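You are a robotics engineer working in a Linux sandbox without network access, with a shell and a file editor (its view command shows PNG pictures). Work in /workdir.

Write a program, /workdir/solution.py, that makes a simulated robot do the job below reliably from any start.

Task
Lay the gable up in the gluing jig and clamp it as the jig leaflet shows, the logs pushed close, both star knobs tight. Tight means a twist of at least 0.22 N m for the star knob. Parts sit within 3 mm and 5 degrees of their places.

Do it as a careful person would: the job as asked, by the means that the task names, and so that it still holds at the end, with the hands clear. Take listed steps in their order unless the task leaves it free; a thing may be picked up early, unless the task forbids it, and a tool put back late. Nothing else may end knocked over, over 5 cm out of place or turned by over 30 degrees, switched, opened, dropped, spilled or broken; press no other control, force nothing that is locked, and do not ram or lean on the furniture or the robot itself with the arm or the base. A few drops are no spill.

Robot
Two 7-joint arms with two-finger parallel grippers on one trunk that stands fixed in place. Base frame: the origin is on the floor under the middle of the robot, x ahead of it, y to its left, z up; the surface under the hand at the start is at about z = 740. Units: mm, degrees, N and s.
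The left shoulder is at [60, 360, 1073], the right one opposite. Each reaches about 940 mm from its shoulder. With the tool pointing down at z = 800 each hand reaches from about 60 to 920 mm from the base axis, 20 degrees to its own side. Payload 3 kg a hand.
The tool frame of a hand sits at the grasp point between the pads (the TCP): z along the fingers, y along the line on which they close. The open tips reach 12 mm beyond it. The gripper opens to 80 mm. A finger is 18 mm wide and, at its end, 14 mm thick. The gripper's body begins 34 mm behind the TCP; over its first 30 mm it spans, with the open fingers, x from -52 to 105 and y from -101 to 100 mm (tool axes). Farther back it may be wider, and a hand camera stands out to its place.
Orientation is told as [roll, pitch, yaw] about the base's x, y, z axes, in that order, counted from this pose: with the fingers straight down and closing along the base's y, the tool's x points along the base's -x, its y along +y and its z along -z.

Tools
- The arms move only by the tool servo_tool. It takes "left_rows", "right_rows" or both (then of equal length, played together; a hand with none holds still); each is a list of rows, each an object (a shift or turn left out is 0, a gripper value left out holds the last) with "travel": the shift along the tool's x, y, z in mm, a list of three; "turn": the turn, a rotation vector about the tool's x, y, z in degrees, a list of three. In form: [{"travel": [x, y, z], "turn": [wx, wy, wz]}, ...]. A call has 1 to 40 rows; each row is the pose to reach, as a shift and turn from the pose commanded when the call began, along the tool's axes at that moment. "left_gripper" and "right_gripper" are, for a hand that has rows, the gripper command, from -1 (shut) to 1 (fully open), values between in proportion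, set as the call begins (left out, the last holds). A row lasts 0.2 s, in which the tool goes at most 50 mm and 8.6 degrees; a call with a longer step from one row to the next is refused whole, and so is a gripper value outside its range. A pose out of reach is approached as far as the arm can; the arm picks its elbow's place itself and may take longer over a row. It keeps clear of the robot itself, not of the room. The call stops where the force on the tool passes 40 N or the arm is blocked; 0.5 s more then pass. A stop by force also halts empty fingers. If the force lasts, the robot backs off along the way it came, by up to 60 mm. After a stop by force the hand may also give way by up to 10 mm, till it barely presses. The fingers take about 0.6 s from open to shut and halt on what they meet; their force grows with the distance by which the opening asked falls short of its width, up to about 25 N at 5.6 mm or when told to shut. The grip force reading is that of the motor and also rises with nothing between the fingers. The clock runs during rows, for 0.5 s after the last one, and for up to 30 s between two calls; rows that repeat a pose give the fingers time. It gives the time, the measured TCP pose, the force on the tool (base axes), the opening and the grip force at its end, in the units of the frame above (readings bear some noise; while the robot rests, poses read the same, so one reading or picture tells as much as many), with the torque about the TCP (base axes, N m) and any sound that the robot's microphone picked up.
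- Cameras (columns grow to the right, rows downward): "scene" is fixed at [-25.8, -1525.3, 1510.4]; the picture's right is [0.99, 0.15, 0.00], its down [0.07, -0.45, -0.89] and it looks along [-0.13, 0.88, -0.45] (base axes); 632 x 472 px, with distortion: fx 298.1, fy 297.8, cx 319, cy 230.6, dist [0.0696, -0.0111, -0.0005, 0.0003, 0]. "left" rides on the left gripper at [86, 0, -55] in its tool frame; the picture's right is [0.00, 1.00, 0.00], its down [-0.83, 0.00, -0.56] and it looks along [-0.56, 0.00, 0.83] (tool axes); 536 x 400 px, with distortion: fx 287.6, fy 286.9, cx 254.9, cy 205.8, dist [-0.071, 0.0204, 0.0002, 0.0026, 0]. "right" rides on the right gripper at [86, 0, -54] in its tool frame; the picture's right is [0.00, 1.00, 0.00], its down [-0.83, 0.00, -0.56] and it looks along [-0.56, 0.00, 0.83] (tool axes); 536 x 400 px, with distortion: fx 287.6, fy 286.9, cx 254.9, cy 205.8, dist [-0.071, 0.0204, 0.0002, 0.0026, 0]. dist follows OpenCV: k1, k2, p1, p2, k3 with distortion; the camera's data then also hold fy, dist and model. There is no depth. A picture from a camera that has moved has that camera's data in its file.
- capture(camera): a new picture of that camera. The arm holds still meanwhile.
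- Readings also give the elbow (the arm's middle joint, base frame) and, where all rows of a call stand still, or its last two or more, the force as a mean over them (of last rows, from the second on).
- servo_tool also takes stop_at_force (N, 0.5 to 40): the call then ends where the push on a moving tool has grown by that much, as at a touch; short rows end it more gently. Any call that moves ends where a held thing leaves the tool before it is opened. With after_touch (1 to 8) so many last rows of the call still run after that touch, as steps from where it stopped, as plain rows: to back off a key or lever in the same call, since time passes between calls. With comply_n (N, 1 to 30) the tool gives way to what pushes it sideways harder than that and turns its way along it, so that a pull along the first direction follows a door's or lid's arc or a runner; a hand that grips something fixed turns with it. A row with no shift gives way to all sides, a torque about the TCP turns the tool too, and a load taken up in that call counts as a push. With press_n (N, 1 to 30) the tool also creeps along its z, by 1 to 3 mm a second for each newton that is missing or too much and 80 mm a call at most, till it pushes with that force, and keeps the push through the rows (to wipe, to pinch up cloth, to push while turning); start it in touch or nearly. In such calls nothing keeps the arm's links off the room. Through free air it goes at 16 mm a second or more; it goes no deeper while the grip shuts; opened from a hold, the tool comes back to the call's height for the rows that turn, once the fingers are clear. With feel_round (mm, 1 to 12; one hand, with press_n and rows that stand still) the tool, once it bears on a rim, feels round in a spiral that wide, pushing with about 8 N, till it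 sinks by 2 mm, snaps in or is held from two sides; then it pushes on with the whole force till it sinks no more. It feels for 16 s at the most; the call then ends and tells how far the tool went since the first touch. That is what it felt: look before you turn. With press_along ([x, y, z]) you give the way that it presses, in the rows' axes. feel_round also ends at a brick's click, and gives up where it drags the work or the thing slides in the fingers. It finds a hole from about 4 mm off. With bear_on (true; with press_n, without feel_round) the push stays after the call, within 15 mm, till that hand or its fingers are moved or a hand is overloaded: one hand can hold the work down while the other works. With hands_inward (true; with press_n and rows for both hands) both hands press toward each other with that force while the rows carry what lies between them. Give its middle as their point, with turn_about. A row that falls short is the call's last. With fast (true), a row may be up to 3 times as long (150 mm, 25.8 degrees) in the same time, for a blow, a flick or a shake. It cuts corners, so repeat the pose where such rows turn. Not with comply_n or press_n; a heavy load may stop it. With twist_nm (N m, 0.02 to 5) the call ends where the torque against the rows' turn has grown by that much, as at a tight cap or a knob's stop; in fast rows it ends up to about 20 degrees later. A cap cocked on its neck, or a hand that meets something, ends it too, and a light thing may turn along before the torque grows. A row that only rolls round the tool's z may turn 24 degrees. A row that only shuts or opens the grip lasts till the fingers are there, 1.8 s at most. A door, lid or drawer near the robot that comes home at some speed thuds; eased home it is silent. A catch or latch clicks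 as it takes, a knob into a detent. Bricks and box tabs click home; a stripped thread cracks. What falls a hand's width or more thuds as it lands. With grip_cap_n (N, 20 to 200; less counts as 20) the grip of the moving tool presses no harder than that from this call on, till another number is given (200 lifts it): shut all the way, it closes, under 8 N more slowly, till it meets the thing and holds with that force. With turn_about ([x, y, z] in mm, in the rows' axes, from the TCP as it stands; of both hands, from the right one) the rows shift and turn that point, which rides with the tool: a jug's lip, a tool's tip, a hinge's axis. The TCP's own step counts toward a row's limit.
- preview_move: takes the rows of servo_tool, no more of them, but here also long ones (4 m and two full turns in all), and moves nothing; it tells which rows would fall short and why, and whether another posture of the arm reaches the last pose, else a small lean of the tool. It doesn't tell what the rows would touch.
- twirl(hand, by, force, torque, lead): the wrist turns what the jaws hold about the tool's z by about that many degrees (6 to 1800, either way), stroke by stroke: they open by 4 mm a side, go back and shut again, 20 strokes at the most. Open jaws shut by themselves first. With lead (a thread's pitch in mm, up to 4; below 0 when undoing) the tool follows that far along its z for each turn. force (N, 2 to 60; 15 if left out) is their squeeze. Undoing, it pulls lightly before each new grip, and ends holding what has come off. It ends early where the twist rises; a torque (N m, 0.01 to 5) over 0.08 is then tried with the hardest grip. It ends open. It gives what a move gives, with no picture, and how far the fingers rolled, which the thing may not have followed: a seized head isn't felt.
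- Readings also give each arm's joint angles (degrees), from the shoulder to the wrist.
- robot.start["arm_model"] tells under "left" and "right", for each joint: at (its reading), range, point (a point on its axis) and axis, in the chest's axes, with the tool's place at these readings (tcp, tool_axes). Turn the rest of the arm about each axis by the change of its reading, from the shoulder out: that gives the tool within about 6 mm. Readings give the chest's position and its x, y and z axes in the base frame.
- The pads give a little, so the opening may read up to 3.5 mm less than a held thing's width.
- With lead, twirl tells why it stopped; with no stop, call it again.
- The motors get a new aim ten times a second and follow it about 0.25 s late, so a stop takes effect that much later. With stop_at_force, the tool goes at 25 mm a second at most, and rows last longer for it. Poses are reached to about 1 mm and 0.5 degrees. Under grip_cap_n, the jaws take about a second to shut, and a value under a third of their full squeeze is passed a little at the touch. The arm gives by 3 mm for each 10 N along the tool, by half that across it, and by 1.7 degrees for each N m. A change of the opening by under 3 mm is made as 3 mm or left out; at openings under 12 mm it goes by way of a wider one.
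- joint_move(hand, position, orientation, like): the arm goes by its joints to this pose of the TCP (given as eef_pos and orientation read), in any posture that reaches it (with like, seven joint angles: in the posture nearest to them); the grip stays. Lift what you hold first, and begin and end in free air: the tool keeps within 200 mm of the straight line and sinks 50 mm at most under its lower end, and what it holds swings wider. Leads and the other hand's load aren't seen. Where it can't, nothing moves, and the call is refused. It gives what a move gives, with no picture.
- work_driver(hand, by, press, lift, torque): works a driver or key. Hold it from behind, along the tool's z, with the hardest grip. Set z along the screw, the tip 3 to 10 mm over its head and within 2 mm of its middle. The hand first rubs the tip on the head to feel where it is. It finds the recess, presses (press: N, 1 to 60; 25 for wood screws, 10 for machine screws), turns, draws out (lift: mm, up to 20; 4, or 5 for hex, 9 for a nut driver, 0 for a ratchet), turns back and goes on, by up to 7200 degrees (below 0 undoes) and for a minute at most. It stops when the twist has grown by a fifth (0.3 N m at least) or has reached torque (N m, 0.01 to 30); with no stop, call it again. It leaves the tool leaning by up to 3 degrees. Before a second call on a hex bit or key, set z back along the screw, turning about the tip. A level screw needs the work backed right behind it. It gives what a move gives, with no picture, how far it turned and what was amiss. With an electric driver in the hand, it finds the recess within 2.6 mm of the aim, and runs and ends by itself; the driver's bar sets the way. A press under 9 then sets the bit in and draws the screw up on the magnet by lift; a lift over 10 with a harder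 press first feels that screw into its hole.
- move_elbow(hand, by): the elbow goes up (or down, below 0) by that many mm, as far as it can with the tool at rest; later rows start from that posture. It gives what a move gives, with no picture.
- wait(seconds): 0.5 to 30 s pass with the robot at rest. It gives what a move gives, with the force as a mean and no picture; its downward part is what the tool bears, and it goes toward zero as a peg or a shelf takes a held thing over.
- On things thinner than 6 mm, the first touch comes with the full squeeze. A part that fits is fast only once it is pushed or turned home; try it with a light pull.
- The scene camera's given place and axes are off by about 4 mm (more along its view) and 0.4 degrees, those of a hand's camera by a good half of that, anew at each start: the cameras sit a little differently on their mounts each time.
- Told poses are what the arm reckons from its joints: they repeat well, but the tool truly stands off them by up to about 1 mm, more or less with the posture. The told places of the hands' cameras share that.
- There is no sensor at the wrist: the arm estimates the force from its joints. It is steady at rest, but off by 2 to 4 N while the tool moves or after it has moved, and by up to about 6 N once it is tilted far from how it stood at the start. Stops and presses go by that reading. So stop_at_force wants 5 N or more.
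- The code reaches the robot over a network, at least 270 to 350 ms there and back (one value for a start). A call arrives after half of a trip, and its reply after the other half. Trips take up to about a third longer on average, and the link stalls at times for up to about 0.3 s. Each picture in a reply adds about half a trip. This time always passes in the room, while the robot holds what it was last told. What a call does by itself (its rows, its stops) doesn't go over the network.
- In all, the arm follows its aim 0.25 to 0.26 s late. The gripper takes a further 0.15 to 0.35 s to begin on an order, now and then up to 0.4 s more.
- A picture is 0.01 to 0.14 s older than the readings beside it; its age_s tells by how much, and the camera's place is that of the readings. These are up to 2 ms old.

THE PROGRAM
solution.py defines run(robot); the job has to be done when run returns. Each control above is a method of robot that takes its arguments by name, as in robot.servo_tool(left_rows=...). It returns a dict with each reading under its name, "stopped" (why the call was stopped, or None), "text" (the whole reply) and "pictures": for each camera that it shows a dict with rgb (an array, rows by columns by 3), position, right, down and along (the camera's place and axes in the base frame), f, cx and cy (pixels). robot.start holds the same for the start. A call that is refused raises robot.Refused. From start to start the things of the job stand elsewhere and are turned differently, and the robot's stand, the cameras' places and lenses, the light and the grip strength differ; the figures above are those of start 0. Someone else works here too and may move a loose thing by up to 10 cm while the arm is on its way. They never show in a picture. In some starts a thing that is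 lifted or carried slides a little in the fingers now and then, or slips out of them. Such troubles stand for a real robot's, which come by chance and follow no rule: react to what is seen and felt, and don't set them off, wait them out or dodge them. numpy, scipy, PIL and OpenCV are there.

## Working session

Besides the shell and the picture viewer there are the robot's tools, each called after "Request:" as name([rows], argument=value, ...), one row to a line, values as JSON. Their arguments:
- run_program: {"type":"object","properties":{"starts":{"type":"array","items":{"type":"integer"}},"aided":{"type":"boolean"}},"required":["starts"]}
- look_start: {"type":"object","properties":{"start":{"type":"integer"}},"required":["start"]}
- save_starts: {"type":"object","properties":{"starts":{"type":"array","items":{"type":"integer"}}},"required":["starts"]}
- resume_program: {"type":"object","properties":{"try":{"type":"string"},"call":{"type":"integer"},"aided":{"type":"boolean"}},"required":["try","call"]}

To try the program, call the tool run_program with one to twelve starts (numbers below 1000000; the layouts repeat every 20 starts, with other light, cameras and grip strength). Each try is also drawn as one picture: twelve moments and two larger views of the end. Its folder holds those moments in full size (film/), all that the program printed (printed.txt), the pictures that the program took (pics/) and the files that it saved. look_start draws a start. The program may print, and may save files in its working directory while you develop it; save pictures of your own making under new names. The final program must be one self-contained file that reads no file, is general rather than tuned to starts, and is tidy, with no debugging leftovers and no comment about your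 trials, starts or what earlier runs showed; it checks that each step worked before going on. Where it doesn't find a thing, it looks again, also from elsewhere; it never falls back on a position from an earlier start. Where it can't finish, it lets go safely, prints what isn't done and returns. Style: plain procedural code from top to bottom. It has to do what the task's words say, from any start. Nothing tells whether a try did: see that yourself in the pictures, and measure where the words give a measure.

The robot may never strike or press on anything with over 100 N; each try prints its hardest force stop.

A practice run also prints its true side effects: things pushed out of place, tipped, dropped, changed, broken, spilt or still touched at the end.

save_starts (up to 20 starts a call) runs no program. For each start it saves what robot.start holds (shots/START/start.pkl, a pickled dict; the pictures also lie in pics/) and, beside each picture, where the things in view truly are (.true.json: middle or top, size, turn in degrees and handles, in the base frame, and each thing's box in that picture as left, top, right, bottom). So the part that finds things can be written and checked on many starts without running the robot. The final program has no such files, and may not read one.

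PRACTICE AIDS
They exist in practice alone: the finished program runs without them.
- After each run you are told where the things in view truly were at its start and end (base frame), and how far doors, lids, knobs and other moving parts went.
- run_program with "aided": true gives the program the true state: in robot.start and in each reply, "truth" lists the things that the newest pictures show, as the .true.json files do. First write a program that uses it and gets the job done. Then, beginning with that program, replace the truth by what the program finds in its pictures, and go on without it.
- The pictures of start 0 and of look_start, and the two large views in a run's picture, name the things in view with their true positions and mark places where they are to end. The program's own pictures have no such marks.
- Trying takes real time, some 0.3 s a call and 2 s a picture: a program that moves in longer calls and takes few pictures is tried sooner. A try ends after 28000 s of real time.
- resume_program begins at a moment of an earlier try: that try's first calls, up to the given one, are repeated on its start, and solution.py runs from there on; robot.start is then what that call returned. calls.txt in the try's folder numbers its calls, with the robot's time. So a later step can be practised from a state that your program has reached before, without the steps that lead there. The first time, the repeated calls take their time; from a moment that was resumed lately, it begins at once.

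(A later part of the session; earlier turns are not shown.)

```bash
cd /workdir && cat src/70_steps.py
```

```text
# ---------------------------------------------------------------- looking round

def find_jig(hand):
    """Find the jig from high up, trying several viewpoints."""
    for x, y in ((540, 0), (440, -150), (440, 150), (620, -200), (620, 200)):
        view = look_from(hand, [x, y, 1060, 0, 15, 0])
        level = job.table_z + JIG_HEIGHT
        starts = [frame((x, y, level), (0, 0, yaw + turn))
                  for x, y, yaw in spot([top_view(view, level)], "jig", 3) for turn in (0, 180)]
        if starts:
            jig = best_fit([view], "jig", starts, [9, 9, 5, 0.1, 0.1, 4], spans=(9, 9, 6, 6, 4, 4, 2.5, 1.5))
            if jig.score > 0.3:
                job.jig = frame((*jig.pose[:2, 3], level), (0, 0, yaw_of(jig.pose)))
                return
    raise Mishap("the jig was not found")


def calibrate(hand):
    """Find how the hand's camera sits on its mount, from views of the jig with the hand shifted and turned."""
    x, y = job.jig[:2, 3]
    aims = [[x, y + aside * SIDE[hand], job.table_z + 190, 0, 25, 0] for aside in (110, -110)]
    aims += [[x, y, job.table_z + 130, 0, 0, -turn * SIDE[hand]] for turn in (0, 90, 180)]
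    views = [look_from(hand, aim) for aim in aims]
    trials = []
    for shift in ((0, 0, 0), (4, 0, 0), (-4, 0, 0), (0, 4, 0), (0, -4, 0)):
        job.mount[hand] = np.eye(4)
        pose = fit(views, "jig", frame(shift) @ job.jig, [3, 3, 1, 0.1, 0.1, 2],
                   spans=(12, 12, 8, 8, 6, 6, 4, 4, 2.5, 2.5, 1.5, 1.5), mount_slack=[2, 2, 5, 0.4, 0.4, 0.4])
        trials.append((support(views, "jig", pose), pose, job.mount[hand]))
    score, pose, job.mount[hand] = max(trials, key=lambda trial: trial[0])
    if score < 0.4:
        raise Mishap("the views of the jig do not agree")
    job.jig = pose
    job.jig_level[hand] = pose[2, 3]
    job.jig_tint[hand] = tint(views, "jig", pose, [0.9, 0.9, 0])


def survey(side, kinds, away, shift):
    """Look over a stretch of the table on one side of the jig, and note what lies there."""
    hand = "left" if side > 0 else "right"
    use(hand)
    views = []
    for x, y, pitch in ((0, 0, 20), (150, 0, 10), (150, 170, 10), (0, 170, 20)):
        place = job.bench + [x + shift, side * (away + y + shift), 260]
        views.append(look_from(hand, camera_aim(hand, place, pitch)))
    if away > 150:
        find_board(views, side)
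        find_open_table(views)
    find_parts(views, kinds)


def search(kind):
    """The loose parts of a kind. Till one is clearly known, look: on their board, on the jig, and beyond.

    If none shows clearly, the next search looks from elsewhere."""
    kin = {1: LOGS[::-1], -1: CLAMP_PARTS}
    side = 1 if kind in LOGS else -1
    for stretch_side, kinds, away in ((side, kin[side], 240), (side, (kind,), -85),
                                      (-side, kin[-side] + (kind,), 240), (side, kin[side], 450)):
        if not any(part.kind == kind and is_clear(part) for part in job.loose):
            survey(stretch_side, kinds, away, (0, 45, -20, 25)[job.poor_searches % 4])
    parts = [part for part in job.loose if part.kind == kind]
    job.poor_searches += not any(map(is_clear, parts))
    if not parts:
        job.doubted = []
        raise Mishap(f"the {kind} was not found")
    return parts


def follow_jig(view, others):
    """Update the jig's pose from one close view, since the jig is loose on the table."""
    start = job.jig.copy()
    start[2, 3] = job.jig_level[view["hand"]]
    jig = best_fit([view], "jig", [start], [4, 4, 0.1, 0.02, 0.02, 3], solids_of(others))
    if jig.score < 0.3:
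        job.jig_lost = True
        raise Mishap("the jig is no longer where it was")
    job.jig = jig.pose


# ---------------------------------------------------------------- taking a part

def look_closer(hand, part):
    """A leaning or poorly seen part gets two close views, one from each side."""
    x, y, z = part.pose[:3, 3]
    views = [look_from(hand, camera_aim(hand, [x - 55, y + aside, z + 165], 10)) for aside in (-65, 65)]
    closer = identify_again(views, part)
    if closer.score < least_score(part.kind):
        raise Mishap(f"the {part.kind} is no longer where it was")
    part.pose, part.score, part.views = closer.pose, closer.score, views


def backed_off(grasp, by):
    """The grasp's aim drawn back upward between the pads."""
    closing = grasp.tool[:3, 1]
    return grasp.aim + np.r_[by * (np.array([0, 0, 1]) - closing[2] * closing), 0, 0, 0]


def drag_clear(part):
    """Draw a part that the fingers cannot get round into the open, under the shut fingertips."""
    hand, aim, shift = plan_drag(part)
    job.drags += 1
    use(hand)
    travel(hand, raised(aim, 20), 0)
    creep(hand, raised(aim, -4))
    play(hand, np.linspace(job.aim[hand], job.aim[hand] + np.r_[shift, 0, 0, 0], 13)[1:], press_n=5)
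    glide(hand, raised(job.aim[hand], 22), pace=12)


def hover_over(hand, part, step, grasp):
    """Take a last look at a part from just above its grasp, and return the corrected grasp.

    If the part seems gone but was doubted at this place before and found there again, the
    hand's shadow hides it; then the touch and the jaws' width have to tell."""
    travel(hand, backed_off(grasp, 48), grasp.opening + 16)
    view = look(hand)
    seen = best_fit([view], part.kind, [part.pose], slack_of(part), solids_of(all_things(but=part)))
    if seen.score > 0.6 * least_score(part.kind):
        moved = np.linalg.norm(seen.pose[:3, 3] - part.pose[:3, 3]) > 2.5
        part.pose = seen.pose if moved else fit(part.views + [view], part.kind, part.pose, slack_of(part))
        grasp = plan_grasp(part, step, [hand]) or grasp
    elif not times_doubted(part):
        raise Mishap(f"the {part.kind} is no longer where it was")
    if np.abs(backed_off(grasp, 48) - job.aim[hand]).max() > 20:
        travel(hand, backed_off(grasp, 48))
    return grasp


def close_on(hand, part, grasp):
    """Lower the fingers round a part and shut them."""
    glide(hand, backed_off(grasp, 26), opening=grasp.opening, pace=15)
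    if creep(hand, backed_off(grasp, -2.5 * grasp.shallow), pace=2.5):
        if job.aim[hand][2] > grasp.aim[2] + 2.5:
            raise Mishap(f"the fingers met something beside the {part.kind}")
        glide(hand, raised(job.aim[hand], 0.4))
    set_jaws(hand, 0)
    if not grasp.width - 4.5 < opening_of(hand) < grasp.width + 3:
        raise Mishap(f"the jaws did not close on the {part.kind}")


def take(step):
    """Pick up a part for a step and return the hand; job.held then tells how it sits in the fingers."""
    kind = STEPS[step][0]
    plans = [(plan_grasp(part, step), part) for part in search(kind)]
    grasp, part = min(plans, key=lambda plan: (plan[0].cost if plan[0] else 99) - 5 * plan[1].score)
    hand = grasp.hand if grasp else "left" if part.pose[1, 3] > 0 else "right"
    use(hand)
    try:
        if not grasp or tilt_of(part.pose) > 2 or not is_clear(part):
            look_closer(hand, part)
            grasp = plan_grasp(part, step, [hand]) or grasp
        if grasp:
            grasp = hover_over(hand, part, step, grasp)
            close_on(hand, part, grasp)
    except Mishap as mishap:
        job.doubted += [] if isinstance(mishap, Shortfall) else [part]
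        job.failed_grasps += [grasp] if grasp else []
        raise
    if not grasp:
        drag_clear(part)
        raise Mishap(f"the {kind} had to be drawn clear first")
    job.loose = [other for other in job.loose if other is not part]
    pose = held_pose(kind, tool_frame(told_aim(hand)), part.pose)
    job.held = SimpleNamespace(kind=kind, width=opening_of(hand), pose=pose)
    if kind == "washer" and tilt_of(part.pose) < 5:
        job.pegs.append(SimpleNamespace(kind="peg", pose=part.pose))
    grasp.aim = job.aim[hand]
    glide(hand, backed_off(grasp, 25), pace=10)
    return hand


def look_at_held(hand):
    """Update the held part's pose in the fingers, where it may have slid, and return the view."""
    view, held = look(hand), job.held
    slack = [5, 0.3, 4, 0.3, 7, 15 if held.kind == "knob" else 0.3]
    slides = [frame((x, 0, z + 8), (0, pitch, 0)) @ frame((0, 0, -8))
              for x in (-9, 0, 9) for z in (0, 6) for pitch in (-22, 0, 22)]
    kept, slid = (best_fit([view], held.kind, [view["tool"] @ move @ held.pose for move in moves], slack,
                           axes=view["tool"], spans=(10, 10, 6, 6, 4, 4, 2.5, 2)) for moves in ([np.eye(4)], slides))
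    part = slid if slid.score > kept.score + 0.08 else kept
    if part.score > 0.6 * FOUND[held.kind]:
        seen = inverse(view["tool"]) @ part.pose
        # One view tells the distance poorly, and a part slides downward rather than sideways.
        sight, sideways = CAMERA_PLACE / np.linalg.norm(CAMERA_PLACE), np.cross(view["tool"][2, :3], [0, 1, 0])
        nearer = sideways @ (seen - held.pose)[:3, 3] * (sideways @ sight) / ((sideways @ sight) ** 2 + 0.08)
        held.pose = frame(-sight * nearer * (abs(nearer) < 4)) @ seen
    return view


def let_go(hand, by):
    """Open the jaws a little and rise clear."""
    opening, job.held = opening_of(hand) + by, None
    set_jaws(hand, opening)
    glide(hand, raised(job.aim[hand], 22), pace=12)


def set_aside(hand):
    """Stand the held part on the table, to take it afresh. One that stands on edge is tipped over."""
    kind, held = job.held.kind, job.held.pose
    aim = plan_setting_aside(hand, kind, held)
    travel(hand, raised(aim, 35))
    creep(hand, aim, pace=3)
    pose = tool_frame(told_aim(hand)) @ held
    let_go(hand, 14)
    if on_edge(kind, pose):
        tip_over(hand, kind, pose)
    x, y, z = pose[:3, 3]
    job.loose = []
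    find_parts([look_from(hand, camera_aim(hand, [x - 45, y + aside, z + 200], 15)) for aside in (-55, 55)], [kind])


def tip_over(hand, kind, pose):
    """Lay a log or bar that stands on edge flat: a fingertip bears on its top and rolls it round its foot."""
    height, thickness = np.ptp(SHAPES[kind]["outline"][:, 1]), np.ptp(SHAPES[kind]["span"])
    forward, opening, overlap = np.r_[tipping_way(pose), 0, 0, 0], 40, 3.5
    on_top = np.r_[pose[:2, 3], job.table_z + height + 12, 0, 0, job.aim[hand][5]]
    on_top += forward * (thickness / 2 - overlap - opening / 2)
    glide(hand, raised(on_top, 10), opening=opening, pace=15)
    creep(hand, raised(on_top, -3), pace=1.5)
    arc = [raised(job.aim[hand], height * (np.cos(angle) - 1) + overlap * np.sin(angle) - 1.5)
           + forward * (height * np.sin(angle) + overlap * (1 - np.cos(angle)))
           for angle in np.radians(np.arange(0, 50, 4))]
    play(hand, arc + [arc[-1] + forward * ahead for ahead in (3, 6, 9, 12)])
    glide(hand, raised(job.aim[hand], 25), pace=12)


# ---------------------------------------------------------------- putting it in the jig

def aim_for(hand, step):
    """The aim that holds the part where the step lets go of it, or None if it sits too awkwardly."""
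    heights = height_map(all_things(), 1)
    aim, _ = plan_placing(hand, job.held.kind, job.held.pose, set_down_pose(step), heights)
    if aim is not None and job.held.kind == "washer":
        aim[2] += rise_needed(heights, apply(tool_frame(aim), hand_points(job.held.width + 7)))
    return aim


def bring_over(hand, step):
    """Carry the part over its place, look at it and the jig, and return the corrected aim."""
    aim = aim_for(hand, step)
    if aim is None:
        return None
    travel(hand, np.r_[aim[:2], TRAVEL_Z, aim[3:]])
    view = look_at_held(hand)
    follow_jig(view, placed_things() + [SimpleNamespace(kind=job.held.kind, pose=view["tool"] @ job.held.pose)])
    closer = aim_for(hand, step)
    if closer is not None and np.abs(closer - aim).max() > 12:
        travel(hand, np.r_[closer[:2], TRAVEL_Z, closer[3:]])
    return closer


def lay_log(hand, step, aim):
    """Set a log down behind the last one and push it home."""
    glide(hand, np.r_[aim[:2], job.aim[hand][2], aim[3:]], raised(aim, 18), pace=20)
    if creep(hand, aim) and job.aim[hand][2] > aim[2] + 3:
        raise Mishap(f"the {job.held.kind} met something on its way down")
    let_go(hand, 8)
    push_home(hand, step)
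    job.placed[step] = STEPS[step][1]


def push_home(hand, step, aside=0.0):
    """Push a log and those before it against the fence with the back of the shut fingers.

    A log that has jammed so far aside is stroked toward the middle at the same time."""
    rear = STEPS[step][1][0, 3] - LOG_WIDTH / 2 - FINGER_THICKNESS
    start, near, goal = (aim_of(job.jig @ frame((rear + x, y, 16), (0, 0, -90 * SIDE[hand])) @ FINGERS_DOWN, 0)
                         for x, y in ((-31, 2 * aside), (-2 - abs(aside) / 2, 2 * aside), (1.2, 0)))
    glide(hand, np.r_[start[:2], max(job.aim[hand][2], start[2] + 20), start[3:]], opening=0, pace=25)
    glide(hand, raised(start, 18), pace=25)
    if creep(hand, start, pace=4):
        raise Mishap("the fingers met something behind the logs")
    creep(hand, near, goal)
    back = np.r_[min(goal[0] - 6, job.aim[hand][0] - 4), job.aim[hand][1], goal[2:]]
    glide(hand, back, raised(back, 30), pace=15)


def thread_on(hand, step, aim):
    """Lower a part over its post; where it catches, feel for the hole. Tell whether it went on."""
    kind = job.held.kind
    foot = STEPS[step][1][2, 3] + SHAPES[kind]["corners"][:, 2].min()
    above_post = (PIN_TOP if kind == "spacer" else STUD_TOP) - foot
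    seated = 9.5 if kind in ("spacer", "knob") else 4.5
    glide(hand, np.r_[aim[:2], job.aim[hand][2], aim[3:]], raised(aim, above_post + 6), pace=15)
    goal = raised(aim, 6 if kind == "knob" else 0)
    for radius in (2.5, 2.5, 4):
        creep(hand, np.r_[job.aim[hand][:2], goal[2:]], pace=1.5)
        if told_aim(hand)[2] < aim[2] + seated:
            break
        down = tool_frame(job.aim[hand])[:3, :3].T @ [0, 0, -1]
        play(hand, [job.aim[hand]] * 3, press_n=8, feel_round=radius, press_along=down.tolist())
    view = look_at_held(hand)
    error = inverse(job.jig @ STEPS[step][1]) @ view["tool"] @ job.held.pose
    return np.hypot(*error[:2, 3]) < 3 and error[2, 3] < seated + 3 + 4 * (kind == "washer") and tilt_of(error) < 12


def tighten(hand, step):
    """Turn the knob under the fingers till the wrist feels the torque."""
    job.held = None
    for _ in range(5):
        job.reply = job.robot.twirl(hand=hand, by=1440, torque=KNOB_TORQUE, lead=KNOB_PITCH)
        job.aim[hand] = told_aim(hand)
        if "torque asked" in (job.reply["stopped"] or ""):
            job.placed[step] = STEPS[step][1]
            break
    glide(hand, raised(job.aim[hand], 30), opening=56, pace=12)
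    if step not in job.placed:
        raise Mishap("the knob did not tighten")


def put(hand, step):
    """Put the held part in its place, or aside if it has to be taken afresh."""
    kind = job.held.kind
    for _ in range(3):
        aim = bring_over(hand, step)
        if aim is None:
            break
        if kind in LOGS:
            lay_log(hand, step, aim)
            return
        if thread_on(hand, step, aim):
            if kind == "knob":
                tighten(hand, step)
            else:
                let_go(hand, 9)
                job.placed[step] = STEPS[step][1]
            return
        glide(hand, raised(job.aim[hand], 30), pace=10)
    set_aside(hand)


# ---------------------------------------------------------------- checking

def inspect(hand):
    """A view of the jig and what is in it."""
    view = look_from(hand, [job.jig[0, 3] - 20, job.jig[1, 3], job.table_z + 160, 0, 10, 0])
    follow_jig(view, placed_things())
    return view


def misplacement(view, step):
    """How a placed part is seen to sit, in the jig's axes: shift, turn and the share of edges seen.

    A knob may sit high, and a log short of its place or jammed askew against one side of the fence."""
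    kind, place = STEPS[step]
    others = [thing for other, thing in zip(job.placed, placed_things()) if other != step]
    others.append(SimpleNamespace(kind="jig", pose=job.jig))
    moves, slack = [(0, 0, 0, 0)], [3, 3, 0.3, 0.2, 0.2, 3]
    if kind == "knob":
        moves, slack = [(0, 0, z, turn) for z in (0, 6) for turn in (0, 20, 40)], [0.2, 0.2, 4, 0.2, 0.2, 15]
    elif kind in LOGS:
        length = np.ptp(SHAPES[kind]["outline"][:, 0])
        moves += [(-5, 0, 0, 0)] + [(-abs(y) / 2, y, 0, 70 * y / length) for y in (-13, -9, -5, 5, 9, 13)]
    starts = [job.jig @ frame(move[:3]) @ place @ frame(angles=(0, 0, move[3])) for move in moves]
    part = best_fit([view], kind, starts, slack, solids_of(others))
    seen = inverse(job.jig) @ part.pose
    return seen[:3, 3] - place[:3, 3], wrap(yaw_of(seen) - yaw_of(place)) * (not SHAPES[kind]["round"]), part.score


def sits_well(view, step):
    kind = STEPS[step][0]
    shift, turn, score = misplacement(view, step)
    pushed_close = kind not in LOGS or shift[0] > -1.2
    return score > SEEN_IN_PLACE and np.linalg.norm(shift[:2]) < 2.5 and shift[2] < 3 and abs(turn) < 3 and pushed_close


def is_on_its_post(hand, step):
    """Whether a part that was lost has dropped onto its pin or stud. A knob then still sits high."""
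    kind = STEPS[step][0]
    if kind in LOGS:
        return False
    view = inspect(hand)
    return misplacement(view, step)[2] > SEEN_IN_PLACE if kind == "knob" else sits_well(view, step)


def push_again(hand, step, view):
    aside = np.clip(misplacement(view, step)[0][1], -7, 7)
    travel(hand, np.r_[job.jig[0, 3] - 100, job.jig[1, 3], TRAVEL_Z, 0, 0, -90 * SIDE[hand]], 0)
    push_home(hand, step, aside)


def tighten_again(hand, step):
    aim, _ = plan_placing(hand, "knob", frame((0, 0, 12)) @ FINGERS_DOWN, job.jig @ STEPS[step][1], height_map([]))
    if aim is None:
        raise Mishap("the knob is out of reach")
    travel(hand, raised(aim, 30), 50)
    creep(hand, raised(aim, 3))
    job.placed.pop(step, None)
    tighten(hand, step)


def make_good(hand, step, view):
    """Push a log or turn a knob again while it does not sit well, and return the newest view."""
    kind = STEPS[step][0]
    for _ in range(3 if kind in LOGS else 2 if kind == "knob" else 0):
        if sits_well(view, step):
            break
        if kind in LOGS:
            push_again(hand, step, view)
        else:
            tighten_again(hand, step)
        view = inspect(hand)
    return view


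def check(hand, step):
    """Look whether the step's part sits in its place, and whether the logs are still close till they are clamped."""
    kind = STEPS[step][0]
    view = make_good(hand, step, inspect(hand))
    if not sits_well(view, step) and kind != "knob":
        del job.placed[step]
        raise Mishap(f"the {kind} does not sit in its place")
    if kind in ("spacer", "bar", "washer"):
        make_good(hand, len(LOGS) - 1, view)
```

```bash
cd /workdir && cat src/00_head.py src/10_geometry.py src/20_shapes.py src/30_fit.py
```

```text
"""Lay the gable up in the gluing jig and clamp it as the leaflet shows.

The four logs are laid and pushed home, peak first. The heel spacers, the clamping bars,
the washers and the star knobs follow, and the knobs are turned tight. Everything is
located by fitting its known edges to the hand cameras' pictures: before it is taken,
while it is held and after it is let go. Lengths are in mm, angles in degrees, forces in N.
"""
from contextlib import suppress
from types import SimpleNamespace

import cv2
import numpy as np
from scipy.spatial import ConvexHull
from scipy.spatial.transform import Rotation

# The table and the things on it. The jig's measures count from the middle of its base's top.
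TABLE_Z = 740.0
MAP_X, MAP_Y = (150.0, 950.0), (-760.0, 760.0)
BOARD_HEIGHT, JIG_HEIGHT, PEG_HEIGHT = 9.0, 21.0, 8.0
FENCE_X, STUD_X, PIN_X, POST_Y = 8.95, 34.2, 76.2, 35.0
STUD_TOP, PIN_TOP = 41.0, 23.0
LOG_WIDTH = 19.5
LEAFLET_X = 298.0  # from the bench to the leaflets' feet
LOGS = ("peak log", "upper log", "lower log", "eaves log")
CLAMP_PARTS = ("bar", "washer", "spacer", "knob")

# For each kind: the mix of log red, green and blue in which it stands out.
CONTRAST = {"jig": (1, 0, -1), "board": (0, 0, -1), "spacer": (1, 0, 0), "bar": (1, 0, -1),
            "washer": (0, 0, 1), "knob": (-1, 0, 0), **dict.fromkeys(LOGS, (1, 0, 0))}
# Its log of red over blue, less that of the jig's base.
TINT = {"spacer": -0.12, "bar": 0.58, "washer": -0.65, "knob": -0.65, **dict.fromkeys(LOGS, -0.27)}
# The share of its edges that must be seen for it to count as found.
FOUND = {"bar": 0.33, "spacer": 0.42, "washer": 0.48, "knob": 0.27, **dict.fromkeys(LOGS, 0.33)}
SEEN_IN_PLACE = 0.38
# Where along it the pads take it, best first: the camera must see an end or a hole.
GRIP_AT = {"peak log": (0, -15, 15), "upper log": (-8, -28, 20), "lower log": (-25, -45, 0),
           "eaves log": (-45, -65, -10), "bar": (47, 30, 60, 5), "spacer": (0,), "washer": (0,), "knob": (0,)}

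# The robot.
SIDE = {"left": 1, "right": -1}
SHOULDER = np.array([60.0, 360.0, 1073.0])
NEAREST, FARTHEST = 224.0, 706.0
FINGERS_DOWN = np.diag([-1.0, 1.0, -1.0, 1.0])
FINGER_THICKNESS = 14.0
CAMERA_PLACE, WRIST_PLACE = np.array([86.0, 0.0, -55.0]), np.array([0.0, 0.0, -207.0])
TRAVEL_Z = TABLE_Z + 105.0
TOUCH_FORCE = 7.0
KNOB_TORQUE, KNOB_PITCH = 0.3, 1.25
TRIES_PER_STEP = 14

# What the program knows as it goes along; start_job fills it.
job = SimpleNamespace()


class Mishap(Exception):
    """A step did not go as planned and has to be tried again."""


class Shortfall(Mishap):
    """The arm did not get to where it was sent."""
# ---------------------------------------------------------------- geometry

def wrap(angle):
    return (angle + 180.0) % 360.0 - 180.0


def frame(place=(0, 0, 0), angles=(0, 0, 0)):
    """4 x 4 pose from a place and roll, pitch, yaw."""
    pose = np.eye(4)
    pose[:3, :3] = Rotation.from_euler("xyz", angles, degrees=True).as_matrix()
    pose[:3, 3] = place
    return pose


def stepped(step):
    """4 x 4 pose from a shift and a rotation vector."""
    pose = np.eye(4)
    pose[:3, :3] = cv2.Rodrigues(np.radians(step[3:6]))[0]
    pose[:3, 3] = step[:3]
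    return pose


def inverse(pose):
    return np.linalg.inv(pose)


def apply(pose, points):
    return np.asarray(points, float) @ pose[:3, :3].T + pose[:3, 3]


def yaw_of(pose):
    return np.degrees(np.arctan2(pose[1, 0], pose[0, 0]))


def tilt_of(pose):
    return np.degrees(np.arccos(np.clip(pose[2, 2], -1, 1)))


def tool_frame(aim):
    """Pose of the tool for an aim [x, y, z, roll, pitch, yaw]."""
    return frame(aim[:3], aim[3:]) @ FINGERS_DOWN


def aim_of(tool, near_yaw):
    """The aim for a tool pose, with the yaw counted on from near_yaw."""
    angles = Rotation.from_matrix((tool @ FINGERS_DOWN)[:3, :3]).as_euler("xyz", degrees=True)
    angles[2] = near_yaw + wrap(angles[2] - near_yaw)
    return np.r_[tool[:3, 3], angles]


def circle(radius, x=0.0, y=0.0, lobes=0.0, count=24):
    angle = np.arange(count) * 2 * np.pi / count
    radii = radius + lobes * np.cos(6 * angle)
    return np.c_[x + radii * np.cos(angle), y + radii * np.sin(angle)]


def rectangle(x0, x1, y0, y1):
    return np.array([[x0, y0], [x1, y0], [x1, y1], [x0, y1]], float)


def extruded(outline, z0, z1):
    return np.array([[x, y, z] for x, y in outline for z in (z0, z1)])


def convex(corners):
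    """The planes round some corners: inside, all of planes @ [x, y, z, 1] are negative."""
    return np.unique(np.round(ConvexHull(corners).equations, 5), axis=0)


def make_shape(prisms, holes=(), spacing=4.0):
    """A body of prisms (anticlockwise outline, foot, top) with holes through it.

    Its edges are sampled as rows of place, direction and the normals of the two faces
    that meet there; those of a hole are short, as it does not show at a grazing angle.
    Samples of long edges weigh less, so that ends and holes count."""
    rows = []
    for index, (outline, z0, z1) in enumerate(list(prisms) + [(o[::-1], a, b) for o, a, b in holes]):
        is_hole, is_round = index >= len(prisms), len(outline) > 8
        sides = np.roll(outline, -1, axis=0) - outline
        lengths = np.linalg.norm(sides, axis=1)
        along = np.c_[sides / lengths[:, None], np.zeros(len(sides))]
        outward = np.cross(along, [0, 0, 1])
        owner = 0 if is_hole else index
        for k, corner in enumerate(outline):
            count = max(1, int(round(lengths[k] / spacing)))
            for share in (np.arange(count) + 0.5) / count:
                for z, up in ((z0, -1), (z1, 1)) if z1 - z0 > spacing else ((z1, 1),):
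                    faces = [0, 0, 0.3 * up] * 2 if is_hole else [*outward[k], 0, 0, up]
                    rows.append(np.r_[corner + share * sides[k], z, along[k], faces, 0, owner, min(1, 8 / count)])
            count = 0 if is_hole else int(round((z1 - z0) / spacing))
            for z in z0 + (np.arange(count) + 0.5) * (z1 - z0) / max(count, 1):
                rows.append(np.r_[corner, z, 0, 0, 1, outward[k], outward[k - 1], is_round, owner, 1])
    rows = np.array(rows)
    pieces = [extruded(*prism) for prism in prisms]
    return {"points": rows[:, 0:3], "tangents": rows[:, 3:6], "face_a": rows[:, 6:9],
            "face_b": rows[:, 9:12], "smooth": rows[:, 12] > 0, "owner": rows[:, 13], "weight": rows[:, 14],
            "pieces": pieces, "solids": [convex(piece) for piece in pieces],
            "corners": np.vstack(pieces), "outline": prisms[0][0], "span": prisms[0][1:],
            "round": len(prisms[0][0]) > 8}


def log_shape(length):
    """A mitred log lies along x; its short side faces +y."""
    long, short, half = length / 2, length / 2 - LOG_WIDTH, LOG_WIDTH / 2
    outline = np.array([[-long, -half], [long, -half], [short, half], [-short, half]])
    return make_shape([(outline, -7, 7)], spacing=4.5)


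def jig_shape():
    """The jig's base, fence, pins and studs; the gable's peak points along x."""
    head = np.array([[FENCE_X, -35.1], [22.5, -39.4], [22.5, 39.4], [FENCE_X, 35.1]])
    wing = np.array([head[3], head[2], [-65.0, 126.7], [-65.0, 109.1]])
    prisms = [(rectangle(-99.4, 99.4, -137.2, 137.2), -JIG_HEIGHT, 0)]
    prisms += [(outline, 0, 9.65) for outline in (head, wing, (wing * [1, -1])[::-1])]
    for y in (-POST_Y, POST_Y):
        prisms.append((circle(4, PIN_X, y, count=12), 0, PIN_TOP - 0.6))
        prisms.append((circle(4, STUD_X, y, count=12), 0, STUD_TOP - 1.5))
    return make_shape(prisms, spacing=5.0)


def finger_corners(opening, margin=0.0):
    """Corners of the four convex pieces that make the two fingers, in the tool frame."""
    pieces = []
    for side in (-1, 1):
        for levels in (((12.0 + margin, 0, 14.5, 9), (-5.5 - margin, 0, 16, 9)),
                       ((-5.5, 7, 16, 9.5), (-22, 13, 27, 11), (-36, 13, 27, 11))):
            pieces.append(np.array([[x * (half + margin), side * (opening / 2 + y), z]
                                    for z, inner, outer, half in levels for x in (-1, 1)
                                    for y in (inner - margin, outer + margin)]))
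    return pieces
SHAPES = {
    "jig": jig_shape(),
    "board": make_shape([(rectangle(-150, 150, -145, 145), -BOARD_HEIGHT, 0)], spacing=10.0),
    "peg": make_shape([(circle(7), -10, 6)]),
    **{name: log_shape(109 + 2 * LOG_WIDTH * row) for row, name in enumerate(LOGS)},
    "spacer": make_shape([(circle(13.05, count=32), -7, 7)], [(circle(4.1, count=16), -7, 7)], 3.0),
    "bar": make_shape([(rectangle(-81.8, 81.8, -10.75, 10.75), -6, 6)],
                      [(circle(4.7, x, count=16), -6, 6) for x in (26, 68)], 5.0),
    "washer": make_shape([(circle(12.1, count=32), -1.5, 1.5)], [(circle(4.5, count=16), -1.5, 1.5)]),
    "knob": make_shape([(circle(16.95, lobes=1.9, count=48), -2, 10.3), (circle(9.4), -10.5, -2)],
                       [(circle(4.7, count=20), -10.5, 10.3)], 3.0),
}
JIG_LABEL = extruded(rectangle(-95, -81, -45, 45), 0, 0.2)

# The leaflet's steps: each part and its place in the jig.
STEPS = [(name, frame((FENCE_X - LOG_WIDTH * (row + 0.5), 0, 7), (0, 0, -90))) for row, name in enumerate(LOGS)]
STEPS += [(kind, frame((x, y, z))) for kind, x, z in
          (("spacer", PIN_X, 7), ("bar", STUD_X - 26, 20), ("washer", STUD_X, 27.5), ("knob", STUD_X, 39.5))
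          for y in (POST_Y, -POST_Y)]
# ---------------------------------------------------------------- fitting shapes to pictures

def make_view(picture, hand, tool, opening):
    """A picture with all that is needed to compare shapes with it."""
    camera = np.eye(4)
    camera[:3, :3] = Rotation.from_matrix(np.array([picture[k] for k in ("right", "down", "along")]).T).as_matrix()
    camera[:3, 3] = picture["position"]
    raw = np.asarray(picture["rgb"], np.float32)
    image = cv2.GaussianBlur(raw, (0, 0), 0.8)
    slope = np.abs(cv2.Sobel(image, cv2.CV_32F, 1, 1, ksize=3)).mean(axis=2)
    back = inverse(tool)
    return {"hand": hand, "camera": camera, "tool": tool, "opening": opening, "image": image,
            "noise": 0.15 + 0.25 * float(np.median(slope)),
            "lens": (picture["f"], picture.get("fy", picture["f"]), picture["cx"], picture["cy"],
                     *picture.get("dist", (0, 0, 0, 0, 0))),
            "fingers": [convex(piece) @ back for piece in finger_corners(opening, 1.0)]}


def camera_of(view):
    """The camera's true pose: the told one, corrected for how it sits on its mount."""
    return view["camera"] @ job.mount[view["hand"]]


def pixels(view, local):
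    """Picture coordinates of points given in the camera's frame."""
    fx, fy, cx, cy, k1, k2, p1, p2, k3 = view["lens"]
    depth = np.maximum(local[..., 2], 1.0)
    x, y = np.clip(local[..., 0] / depth, -1.5, 1.5), np.clip(local[..., 1] / depth, -1.5, 1.5)
    r = x * x + y * y
    gain = 1 + r * (k1 + r * (k2 + r * k3))
    return np.stack([fx * (x * gain + 2 * p1 * x * y + p2 * (r + 2 * x * x)) + cx,
                     fy * (y * gain + p1 * (r + 2 * y * y) + 2 * p2 * x * y) + cy], axis=-1)


def project(view, points):
    return pixels(view, apply(inverse(camera_of(view)), points))


def in_picture(view, at, margin=3):
    height, width = view["image"].shape[:2]
    return np.all((at > margin) & (at < [width - 1 - margin, height - 1 - margin]), axis=-1)


def sample(image, at):
    at = at.astype(np.float32)
    return cv2.remap(image, at[..., 0], at[..., 1], cv2.INTER_LINEAR, borderMode=cv2.BORDER_REPLICATE)


def hidden_by(planes, points, eye):
    """Which points have the convex solid between them and the eye."""
    near = points @ planes[:, :3].T + planes[:, 3]
    far = planes[:, :3] @ eye + planes[:, 3]
    crossing = near / np.where(np.abs(near - far) < 1e-9, 1e-9, near - far)
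    enters = np.where(near > 0, np.where(far < near, crossing, 9.0), 0.0).max(axis=1)
    leaves = np.where((near <= 0) & (far > 0), crossing, 1.0).min(axis=1)
    return leaves - enters > 0.004


def solids_of(things):
    return [planes @ inverse(thing.pose) for thing in things for planes in SHAPES[thing.kind]["solids"]]


def visible_edges(view, kind, pose, others=()):
    """Indices of the shape's edge samples that this view can show."""
    shape = SHAPES[kind]
    eye = camera_of(view)[:3, 3]
    local_eye = apply(inverse(pose), eye)
    sight = local_eye - shape["points"]
    sight /= np.linalg.norm(sight, axis=1)[:, None]
    a, b = (shape["face_a"] * sight).sum(axis=1), (shape["face_b"] * sight).sum(axis=1)
    shown = np.where(shape["smooth"], a * b < 0, (a > 0.1) | (b > 0.1))
    points = apply(pose, shape["points"])
    index = np.flatnonzero(shown & in_picture(view, project(view, points)))
    if len(shape["solids"]) > 1:
        for owner, planes in enumerate(shape["solids"]):
            index = index[(shape["owner"][index] == owner) | ~hidden_by(planes, shape["points"][index], local_eye)]
    for planes in list(others) + view["fingers"]:
        index = index[~hidden_by(planes, points[index], eye)]
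    return index


def find_edges(view, at, normal, span):
    """How far along each normal the picture has its edge, and how sure that is (0 to 1)."""
    offsets = np.arange(-np.ceil(span) - 3, np.ceil(span) + 4)
    line = at[:, None] + offsets[None, :, None] * normal[:, None]
    tangent = (normal[:, ::-1] * [1, -1])[:, None]
    left, middle, right = (sample(view["image"], line + shift * tangent) for shift in (-1.3, 0, 1.3))
    profile = (left + middle + right) / 3
    slope = np.linalg.norm(profile[:, 2:] - profile[:, :-2], axis=2) / 2
    askew = np.linalg.norm(right - left, axis=2)[:, 1:-1] / 2.6
    before, peak, after = slope[:, 1:-3], slope[:, 2:-2], slope[:, 3:-1]
    floor = np.minimum(slope[:, :-4], slope[:, 4:])
    clear = np.maximum(peak - floor, 0) / (view["noise"] + 0.01 * profile[:, 3:-3].mean(axis=2))
    square = np.exp(-4 * (askew[:, 2:-2] / (peak + 1e-6)) ** 2)
    sure = (peak >= before) * (peak > after) * square * clear ** 2 / (clear ** 2 + 4)
    where = offsets[3:-3] + 0.5 * (before - after) / np.minimum(before - 2 * peak + after, -1e-6)
    best = np.argmax(sure * np.log(2 + clear) * np.exp(-np.minimum((where / span) ** 2, 50)), axis=1)
    rows = np.arange(len(at))
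    return np.clip(where[rows, best], -span - 1, span + 1), sure[rows, best]


def edge_terms(view, kind, pose, index, span):
    """Misses of the edge samples, their sureness, and their change with a step of the camera."""
    shape = SHAPES[kind]
    to_camera = inverse(camera_of(view)) @ pose
    local = apply(to_camera, shape["points"][index])
    moved = pixels(view, local + 0.1 * np.r_[np.zeros((1, 3)), np.eye(3)][:, None])
    change = np.moveaxis(moved[1:] - moved[0], 0, 2) * 10
    tangent = np.einsum("nij,nj->ni", change, shape["tangents"][index] @ to_camera[:3, :3].T)
    normal = tangent[:, ::-1] * [1, -1] / (np.linalg.norm(tangent, axis=1)[:, None] + 1e-9)
    miss, sure = find_edges(view, moved[0], normal, span)
    pull = np.einsum("ni,nij->nj", normal, change)
    return miss, sure, local, pull, to_camera


def fit(views, kind, start, slack, others=(), spans=(6, 6, 4, 4, 2.5, 2.5, 1.5), axes=None, mount_slack=None):
    """Fit a shape's pose to the edges in the views, searching so many pixels (spans) in turn.

    slack is how far the pose may plausibly be from start, along and about the given axes
    (the base's if none). With mount_slack the camera's seat on its mount is fitted as well."""
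    hand = views[0]["hand"]
    pivot = np.eye(4) if axes is None else axes.copy()
    pivot[:3, 3] = start[:3, 3]
    prior = 1 / np.r_[slack, np.full(6, 1e-6) if mount_slack is None else mount_slack] ** 2
    total, pose, mount = np.zeros(12), start, job.mount[hand]
    for count, span in enumerate(spans):
        if count % 2 == 0:
            shown = [visible_edges(view, kind, pose, others) for view in views]
        matrix, vector = np.diag(prior), -prior * total
        for view, index in zip(views, shown):
            if len(index) < 8:
                continue
            miss, sure, local, pull, to_camera = edge_terms(view, kind, pose, index, span)
            turn = camera_of(view)[:3, :3].T @ pivot[:3, :3]
            lever = np.radians(np.cross(local - to_camera[:3, 3], pull))
            rows = np.c_[pull @ turn, lever @ turn, -pull, -np.radians(np.cross(local, pull))]
            weight = sure / (1 + (2.5 * miss / span) ** 2) ** 2
            matrix += rows.T @ (rows * weight[:, None])
            vector += rows.T @ (weight * miss)
        total += np.linalg.solve(matrix, vector)
        pose = pivot @ stepped(total[:6]) @ inverse(pivot) @ start
        if mount_slack is not None:
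            job.mount[hand] = mount @ stepped(total[6:])
    return pose


def sides_of(kind, pose):
    """The groups of a shape's edges of which each must be seen: ends and length, or a washer's hole and rim."""
    shape = SHAPES[kind]
    if kind == "washer":
        hole = np.linalg.norm(shape["points"], axis=1) < 8
        return [hole, ~hole]
    if not shape["round"]:
        crosswise, lengthwise = np.abs(shape["tangents"][:, 0]) < 0.9, [1, 0, 0]
    elif abs(pose[2, 2]) < 0.6:
        crosswise, lengthwise = shape["tangents"][:, 2] > 0.9, np.cross(pose[2, :3], [0, 0, 1])
    else:
        return [np.s_[:]]
    return [~crosswise] + [crosswise & (side * shape["points"] @ lengthwise > 0) for side in (-1, 1)]


def support(views, kind, pose, others=(), whole=False):
    """The share of a shape's edges that the views bear out; with whole, its weakest side counts too."""
    shape = SHAPES[kind]
    seen, expected = np.zeros((2, len(shape["points"])))
    for view in views:
        index = visible_edges(view, kind, pose, others)
        if len(index) >= 8:
            miss, sure = edge_terms(view, kind, pose, index, 1.5)[:2]
            seen[index] += sure * np.exp(-0.5 * (miss / 0.9) ** 2) * shape["weight"][index]
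            expected[index] += shape["weight"][index]
    share = seen.sum() / max(expected.sum(), 25)
    if whole:
        share = np.sqrt(share * min(seen[side].sum() / max(expected[side].sum(), 4) for side in sides_of(kind, pose)))
    return share


def best_fit(views, kind, starts, slack, others=(), whole=False, **options):
    """The best of the fits from several starting poses, as a thing with a kind, pose and score."""
    poses = [fit(views, kind, start, slack, others, **options) for start in starts]
    scores = [support(views, kind, pose, others, whole) for pose in poses]
    return SimpleNamespace(kind=kind, pose=poses[np.argmax(scores)], score=max(scores), views=views)
```

```bash
cd /workdir && cat src/40_find.py
```

```text
# ---------------------------------------------------------------- finding things

def grid(step):
    """The x and y of a map of the work area: x grows along its rows, y down its columns."""
    return np.meshgrid(np.arange(MAP_X[0], MAP_X[1], step), np.arange(MAP_Y[0], MAP_Y[1], step))


def height_map(things, margin=0):
    """The height of the table and the things on it, mm by mm, with each widened by margin."""
    heights = np.full(grid(1.0)[0].shape, job.table_z, np.float32)
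    pieces = [apply(thing.pose, piece) for thing in things for piece in SHAPES[thing.kind]["pieces"]]
    for corners in sorted(pieces, key=lambda piece: piece[:, 2].max()):
        hull = cv2.convexHull(np.round((corners[:, :2] - [MAP_X[0], MAP_Y[0]]) * 16).astype(np.int32))
        cv2.fillConvexPoly(heights, hull, float(corners[:, 2].max()), shift=4)
    return cv2.dilate(heights, cv2.getStructuringElement(cv2.MORPH_ELLIPSE, (2 * margin + 1,) * 2))


def map_cells(points):
    """The rows and the columns of points in a height map."""
    return tuple(np.round(np.clip(points[:, axis], low, high - 1) - low).astype(int)
                 for axis, (low, high) in ((1, MAP_Y), (0, MAP_X)))


def height_at(heights, points):
    return heights[map_cells(points)]


def placed_things():
    return [SimpleNamespace(kind=STEPS[step][0], pose=job.jig @ place) for step, place in job.placed.items()]


def all_things(but=None):
    things = [SimpleNamespace(kind="jig", pose=job.jig)] + list(job.boards.values()) + job.pegs
    return things + placed_things() + [part for part in job.loose if part is not but]


def top_view(view, height, depth=MAP_X, left_out=()):
    """The slopes (x + iy) of the picture's log colours as laid on a level plane, and where it shows that."""
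    x, y = grid(2.0)
    at = project(view, np.dstack([x, y, np.full_like(x, height)]))
    free = np.ones(view["image"].shape[:2], np.uint8)
    for piece in [apply(view["tool"], piece) for piece in finger_corners(view["opening"], 1.0)] + list(left_out):
        cv2.fillConvexPoly(free, cv2.convexHull(project(view, piece).astype(np.int32)), 0)
    colours = cv2.GaussianBlur(sample(np.log(view["image"] + 4), at), (0, 0), 1.0)
    shown = in_picture(view, at, 5) & (cv2.erode(sample(free, at), np.ones((5, 5))) > 0)
    slopes = np.gradient(colours, axis=1) + 1j * np.gradient(colours, axis=0)
    return slopes, shown & (x > depth[0]) & (x < depth[1])


def outline_stamp(outline, yaw, radius):
    """The slopes round a turned outline on the map, with its ends as strong as its sides."""
    half = int(radius / 2) + 6
    area = np.zeros((2 * half + 1, 2 * half + 1), np.uint8)
    corners = outline @ frame(angles=(0, 0, yaw))[:2, :2].T / 2 + half
    cv2.fillPoly(area, [np.round(corners * 16).astype(np.int32)], 255, shift=4)
    area, turn = cv2.GaussianBlur(area.astype(np.float32), (0, 0), 1.2), np.exp(1j * np.radians(yaw))
    slopes = (np.gradient(area, axis=1) + 1j * np.gradient(area, axis=0)) / turn
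    return (slopes.real / np.abs(slopes.real).sum() + 1j * slopes.imag / np.abs(slopes.imag).sum()) * turn / 2


def outline_matches(kind, tipped, signed, unsigned):
    """How well a kind's outline, lying flat or tipped, matches the edges all over the map, yaw by yaw.

    The round parts glint, so their rims and holes are also sought among edges of any colour and sign."""
    def match(edges, stamp):
        return sum(cv2.filter2D(np.float32(half(edges)), -1, np.float32(half(stamp)), borderType=cv2.BORDER_CONSTANT)
                   for half in (np.real, np.imag))

    outline = SHAPES[kind]["outline"]
    radius = np.linalg.norm(outline, axis=1).max()
    if kind == "washer" or (SHAPES[kind]["round"] and not tipped):
        for narrowing, yaw in [(1, 0)] + [(0.75, yaw) for yaw in (0, 45, 90, 135)] * tipped:
            rim, hole = (outline_stamp(circle(size) * [1, narrowing], yaw, radius) for size in (radius, 4.5))
            both = sum(share * stamp ** 2 / (np.abs(stamp) + 1e-9) for share, stamp in ((0.67, rim), (0.33, hole)))
            yield np.maximum(match(signed, rim) * (not tipped), match(unsigned, both)), 0
    else:
        outline = rectangle(outline[:, 0].min(), outline[:, 0].max(), -8, 8) if tipped else outline
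        for yaw in np.arange(0, 360 if kind in LOGS and not tipped else 180, 360 / radius):
            yield match(signed, outline_stamp(outline, yaw, radius)), yaw


def spot(top_views, kind, count, allowed=True, tipped=False):
    """The likeliest places [x, y, yaw] of a thing's outline in the top views, where the map allows it."""
    seen = sum(shown.astype(np.float32) for _, shown in top_views)
    left, top, width, height = cv2.boundingRect((seen > 0).astype(np.uint8))
    box = np.s_[top:top + height, left:left + width]
    if not np.any((seen > 0) & allowed):
        return []
    signed = unsigned = 0
    for slopes, shown in top_views:
        share, own = shown[box] / np.maximum(seen[box], 1), slopes[box] @ np.float32(CONTRAST[kind])
        signed = signed + share * own / np.sqrt(np.abs(own) ** 2 + 0.003)
        strength = (np.abs(slopes[box]) ** 2).sum(axis=2) + (0.001 if tipped else 0.006)
        unsigned = unsigned + share * (slopes[box] ** 2).sum(axis=2) / strength
    best, best_yaw = np.zeros((2, height, width), np.float32)
    for match, yaw in outline_matches(kind, tipped, signed, unsigned):
        best_yaw[match > best] = yaw
        best = np.maximum(best, match)
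    best *= ((seen > 0) & allowed)[box]
    x, y = (values[box] for values in grid(2.0))
    places = []
    while len(places) < count and best.max() > 0.25:
        peak = np.unravel_index(np.argmax(best), best.shape)
        places.append((x[peak], y[peak], best_yaw[peak]))
        best[np.hypot(x - x[peak], y - y[peak]) < 22] = 0
    return places


def attitudes(kind, yaw, by_a_step):
    """How a part may lie: flat, and otherwise. Only by a step can it lean."""
    turns = [frame(angles=(0, 0, turn)) for turn in {"bar": (0, 180), "knob": (0, 30)}.get(kind, (0,))]
    flat = [(0, 0, yaw)] + [(0, 180, yaw)] * (kind == "knob")
    if SHAPES[kind]["round"]:
        tilts = {"spacer": [90], "knob": [37, 90], "washer": [50]}[kind] + [22] * by_a_step
        tipped = [(0, tilt, yaw + way) for tilt in tilts for way in range(0, 360, 45)]
    else:
        tipped = [(roll, 0, yaw) for roll in [-90, 90] + [-30, 0, 30] * by_a_step]
    return [[frame(angles=angles) @ turn for angles in group for turn in turns] for group in (flat, tipped)]


def settled(kind, pose, heights):
    """The pose in which a part comes to rest as it sinks; a log or bar may slope along its length."""
    across, poses = np.cross([0, 0, 1], pose[:3, 0]), []
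    for slope in [0] if SHAPES[kind]["round"] else range(-21, 22, 3):
        sloped = pose.copy()
        sloped[:3, :3] = stepped(np.r_[0, 0, 0, slope * across])[:3, :3] @ pose[:3, :3]
        points = apply(sloped, SHAPES[kind]["points"])
        sloped[2, 3] += np.percentile(height_at(heights, points) - points[:, 2], 75 if SHAPES[kind]["round"] else 99)
        poses.append(sloped)
    return min(poses, key=lambda sloped: sloped[2, 3])


def identify(views, kind, x, y, yaw, heights):
    """The pose in which a part near x, y best explains the views."""
    def standing(turned, level):
        return frame((x, y, level - apply(turned, shape["corners"])[:, 2].min())) @ turned

    shape = SHAPES[kind]
    under = height_at(heights, apply(frame((x, y, 0), (0, 0, yaw)), shape["points"] * [1.05, 1.3, 1]))
    by_a_step = int(np.ptp(under) > 3 or kind == "washer")
    levels = set(np.percentile(under, (0, 50, 85, 100), method="nearest"))
    levels |= {level + PEG_HEIGHT for level in levels if kind == "washer"}
    flat, tipped = attitudes(kind, yaw, by_a_step)
    guesses = [(standing(turned, level), [5, 5, 0.7, 0.4, 0.4, 8]) for turned in flat for level in levels]
    for turned in tipped:
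        starts = [standing(turned, np.mean(under))]
        starts += [settled(kind, starts[0], heights)] if np.ptp(under) > 3 else []
        guesses += [(start, [5, 5, 4, 12, 12, 12] if by_a_step else [5, 5, 0.7, 1, 1, 12]) for start in starts]
    parts, others = [], solids_near(x, y)
    for start, slack in guesses:
        part = best_fit(views, kind, [start], slack, others, whole=True, spans=(8, 8, 5, 4, 2.5, 2.5, 1.5))
        part.score *= resting_well(part, heights) * (1.0 if slack[3] < 1 else 0.9 if tilt_of(part.pose) < 55 else 0.85)
        parts.append(part)
    return max(parts, key=lambda part: part.score)


def solids_near(x, y):
    """The placed parts above the logs, where they may hide a part at x, y."""
    return solids_of(thing for thing in placed_things()
                     if thing.kind in CLAMP_PARTS and np.hypot(*(thing.pose[:2, 3] - (x, y))) < 90)


def resting_well(part, heights):
    """1 for a part that lies on what is under it; less as it sinks into that or floats."""
    points = apply(part.pose, SHAPES[part.kind]["points"])
    gaps = points[:, 2] - height_at(heights, points)
    floats = gaps.min() - (PEG_HEIGHT + 3) * (part.kind == "washer")
    sinks = -np.percentile(gaps, {"knob": 3, "washer": 20}.get(part.kind, 10))
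    return np.exp(-(max(sinks - 3, floats - 3, 0) / 4) ** 2)


def identify_again(views, part):
    """Try all the ways a part may lie once more, now centred on it."""
    heights = height_map(all_things(but=part))
    again = identify(views, part.kind, *part.pose[:2, 3], yaw_of(part.pose), heights)
    same = best_fit(views, part.kind, [part.pose], slack_of(part), solids_near(*part.pose[:2, 3]), whole=True)
    same.score *= 0.9 * resting_well(same, heights)
    return max(again, same, key=lambda part: part.score)


def slack_of(part):
    """How far a closer look may shift and turn a part that has been found."""
    return [3, 3, 0.7, 0.3, 0.3, 4] if not 2 < tilt_of(part.pose) < 178 else [3, 3, 3, 6, 6, 6]


def tint(views, kind, pose, inset):
    """The log of red over blue where the views show a thing, a little inside its edges."""
    colours = [np.ones((1, 3))]
    for view in views:
        points = SHAPES[kind]["points"][visible_edges(view, kind, pose)] * inset
        if len(points):
            colours.append(sample(view["image"], project(view, apply(pose, points))[None])[0])
    red, _, blue = np.log(np.vstack(colours) + 4).T
    return np.median(red - blue)


def likeness(views, kind, pose):
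    """1 where the views show the right colour for a part at this pose, less where they do not."""
    off = tint(views, kind, pose, 0.7) - job.jig_tint[views[0]["hand"]] - TINT[kind]
    return np.exp(-(max(abs(off) - 0.3, 0) / 0.25) ** 2)


def candidates(views, kind):
    """Where a part may be: flat or tipped, on the table, a board or something higher, or on its post.

    A leaning washer looks round from one side only, so it is sought view by view."""
    known, thickness = job.loose + placed_things(), np.ptp(SHAPES[kind]["span"])
    around, parts = height_map(all_things(), 20)[::2, ::2], height_map(known, 2)[::2, ::2]
    fittings = [apply(job.jig, piece) for piece in SHAPES["jig"]["pieces"][1:] * (kind != "washer") + [JIG_LABEL]]
    tried, taken = [], [part.pose[:2, 3] for part in known if part.kind == kind]
    for tipped, group in [(False, views)] + ([(True, [view]) for view in views] if kind == "washer" else [(True, views)]):
        for height in (21, 35, 49, 63):
            level = job.table_z + height
            tops = [top_view(view, level, job.jig[0, 3] + np.array([-270, 195]), fittings) for view in group]
            room = (around > level - 23) & (parts < level + 5 - thickness)
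            for x, y, yaw in spot(tops, kind, 5 if tipped or height > 21 else 11, room, tipped):
                is_new = (all(np.abs(np.subtract(other, (x, y, yaw))).max() > 4 for other in tried)
                          and all(np.hypot(*(place - (x, y))) > 10 for place in taken))
                if is_new and likeness(views, kind, frame((x, y, level - thickness / 2), (0, 0, yaw))) > 0.3:
                    tried.append((x, y, yaw))
                    yield x, y, yaw
    awaited, place = STEPS[len(job.placed)]
    if kind == awaited and SHAPES[kind]["round"]:
        yield *(job.jig @ place)[:2, 3], 0


def least_score(kind):
    """The score from which a part counts as found. It falls while searches show none clearly."""
    return FOUND[kind] * max(1 - 0.1 * job.poor_searches, 0.6)


def is_clear(part):
    return part.score > FOUND[part.kind] + 0.1


def count_missing(kind):
    return sum(name == kind for name, _ in STEPS[len(job.placed):]) - sum(part.kind == kind for part in job.loose)


def parts_seen(views, kind):
    """What may be the missing parts of a kind in the views, with their scores."""
    heights, missing = height_map(all_things()), count_missing(kind)
    parts = []
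    for x, y, yaw in candidates(views, kind):
        part = identify(views, kind, x, y, yaw, heights)
        if part.score > 0.6 * least_score(kind):
            part = identify_again(views, part)
            in_a_leaflet = intrusion(part.pose[None, :3, 3]) > 0
            part.score *= likeness(views, kind, part.pose) * 0.85 ** times_doubted(part) * 0.55 ** in_a_leaflet
            parts = [other for other in parts if distance(other, part) > 12 or other.score > part.score]
            if part.score > least_score(kind) and all(distance(other, part) > 12 for other in parts):
                parts.append(part)
        if sum(part.score > FOUND[kind] + 0.2 for part in parts) >= missing:
            break
    return parts


def note_parts(parts):
    """Add parts to the loose ones, best first, as far as they are missing and there is room for them."""
    for part in sorted(parts, key=lambda part: FOUND[part.kind] - part.score):
        if count_missing(part.kind) > 0 and resting_well(part, height_map(all_things())) > 0.2:
            job.loose.append(part)


def find_parts(views, kinds):
    """Add the loose parts of these kinds that the views show to those that are known; clear ones come first."""
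    unclear = [part for part in job.loose if not is_clear(part)]
    job.loose = [part for part in job.loose if is_clear(part)]
    for kind in kinds:
        parts = parts_seen(views, kind) if count_missing(kind) else []
        note_parts(part for part in parts if is_clear(part))
        unclear += [part for part in parts if not is_clear(part)]
    note_parts(unclear)


def distance(thing, other):
    return np.linalg.norm(thing.pose[:3, 3] - other.pose[:3, 3])


def times_doubted(part):
    """How often a closer look has failed to show such a part at this place."""
    return sum(other.kind == part.kind and distance(other, part) < 6 for other in job.doubted)


def find_board(views, side):
    """Note the board on that side of the jig, if the views show it."""
    tops = [top_view(view, job.table_z + BOARD_HEIGHT) for view in views]
    starts = [frame((x, y, job.table_z + BOARD_HEIGHT), (0, 0, yaw + turn))
              for x, y, yaw in spot(tops, "board", 1) for turn in (0, 90)]
    if starts:
        board = best_fit(views, "board", starts, [5, 5, 0.5, 0.1, 0.1, 3])
        if board.score > 0.25:
            job.boards[side] = board


def find_open_table(views):
    """Note where along the row of leaflets the views show only the bare, blue table."""
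    ys = np.arange(*MAP_Y)
    points = np.c_[np.full_like(ys, job.bench[0] + LEAFLET_X + 40), ys, np.full_like(ys, job.table_z)]
    for view in views:
        at = project(view, points)
        red, _, blue = np.log(sample(view["image"], at[None])[0] + 4).T
        bare = in_picture(view, at) & (red - blue < job.jig_tint[view["hand"]] - 0.8)
        job.no_leaflet |= np.convolve(bare, np.ones(41), "same") > 40
```

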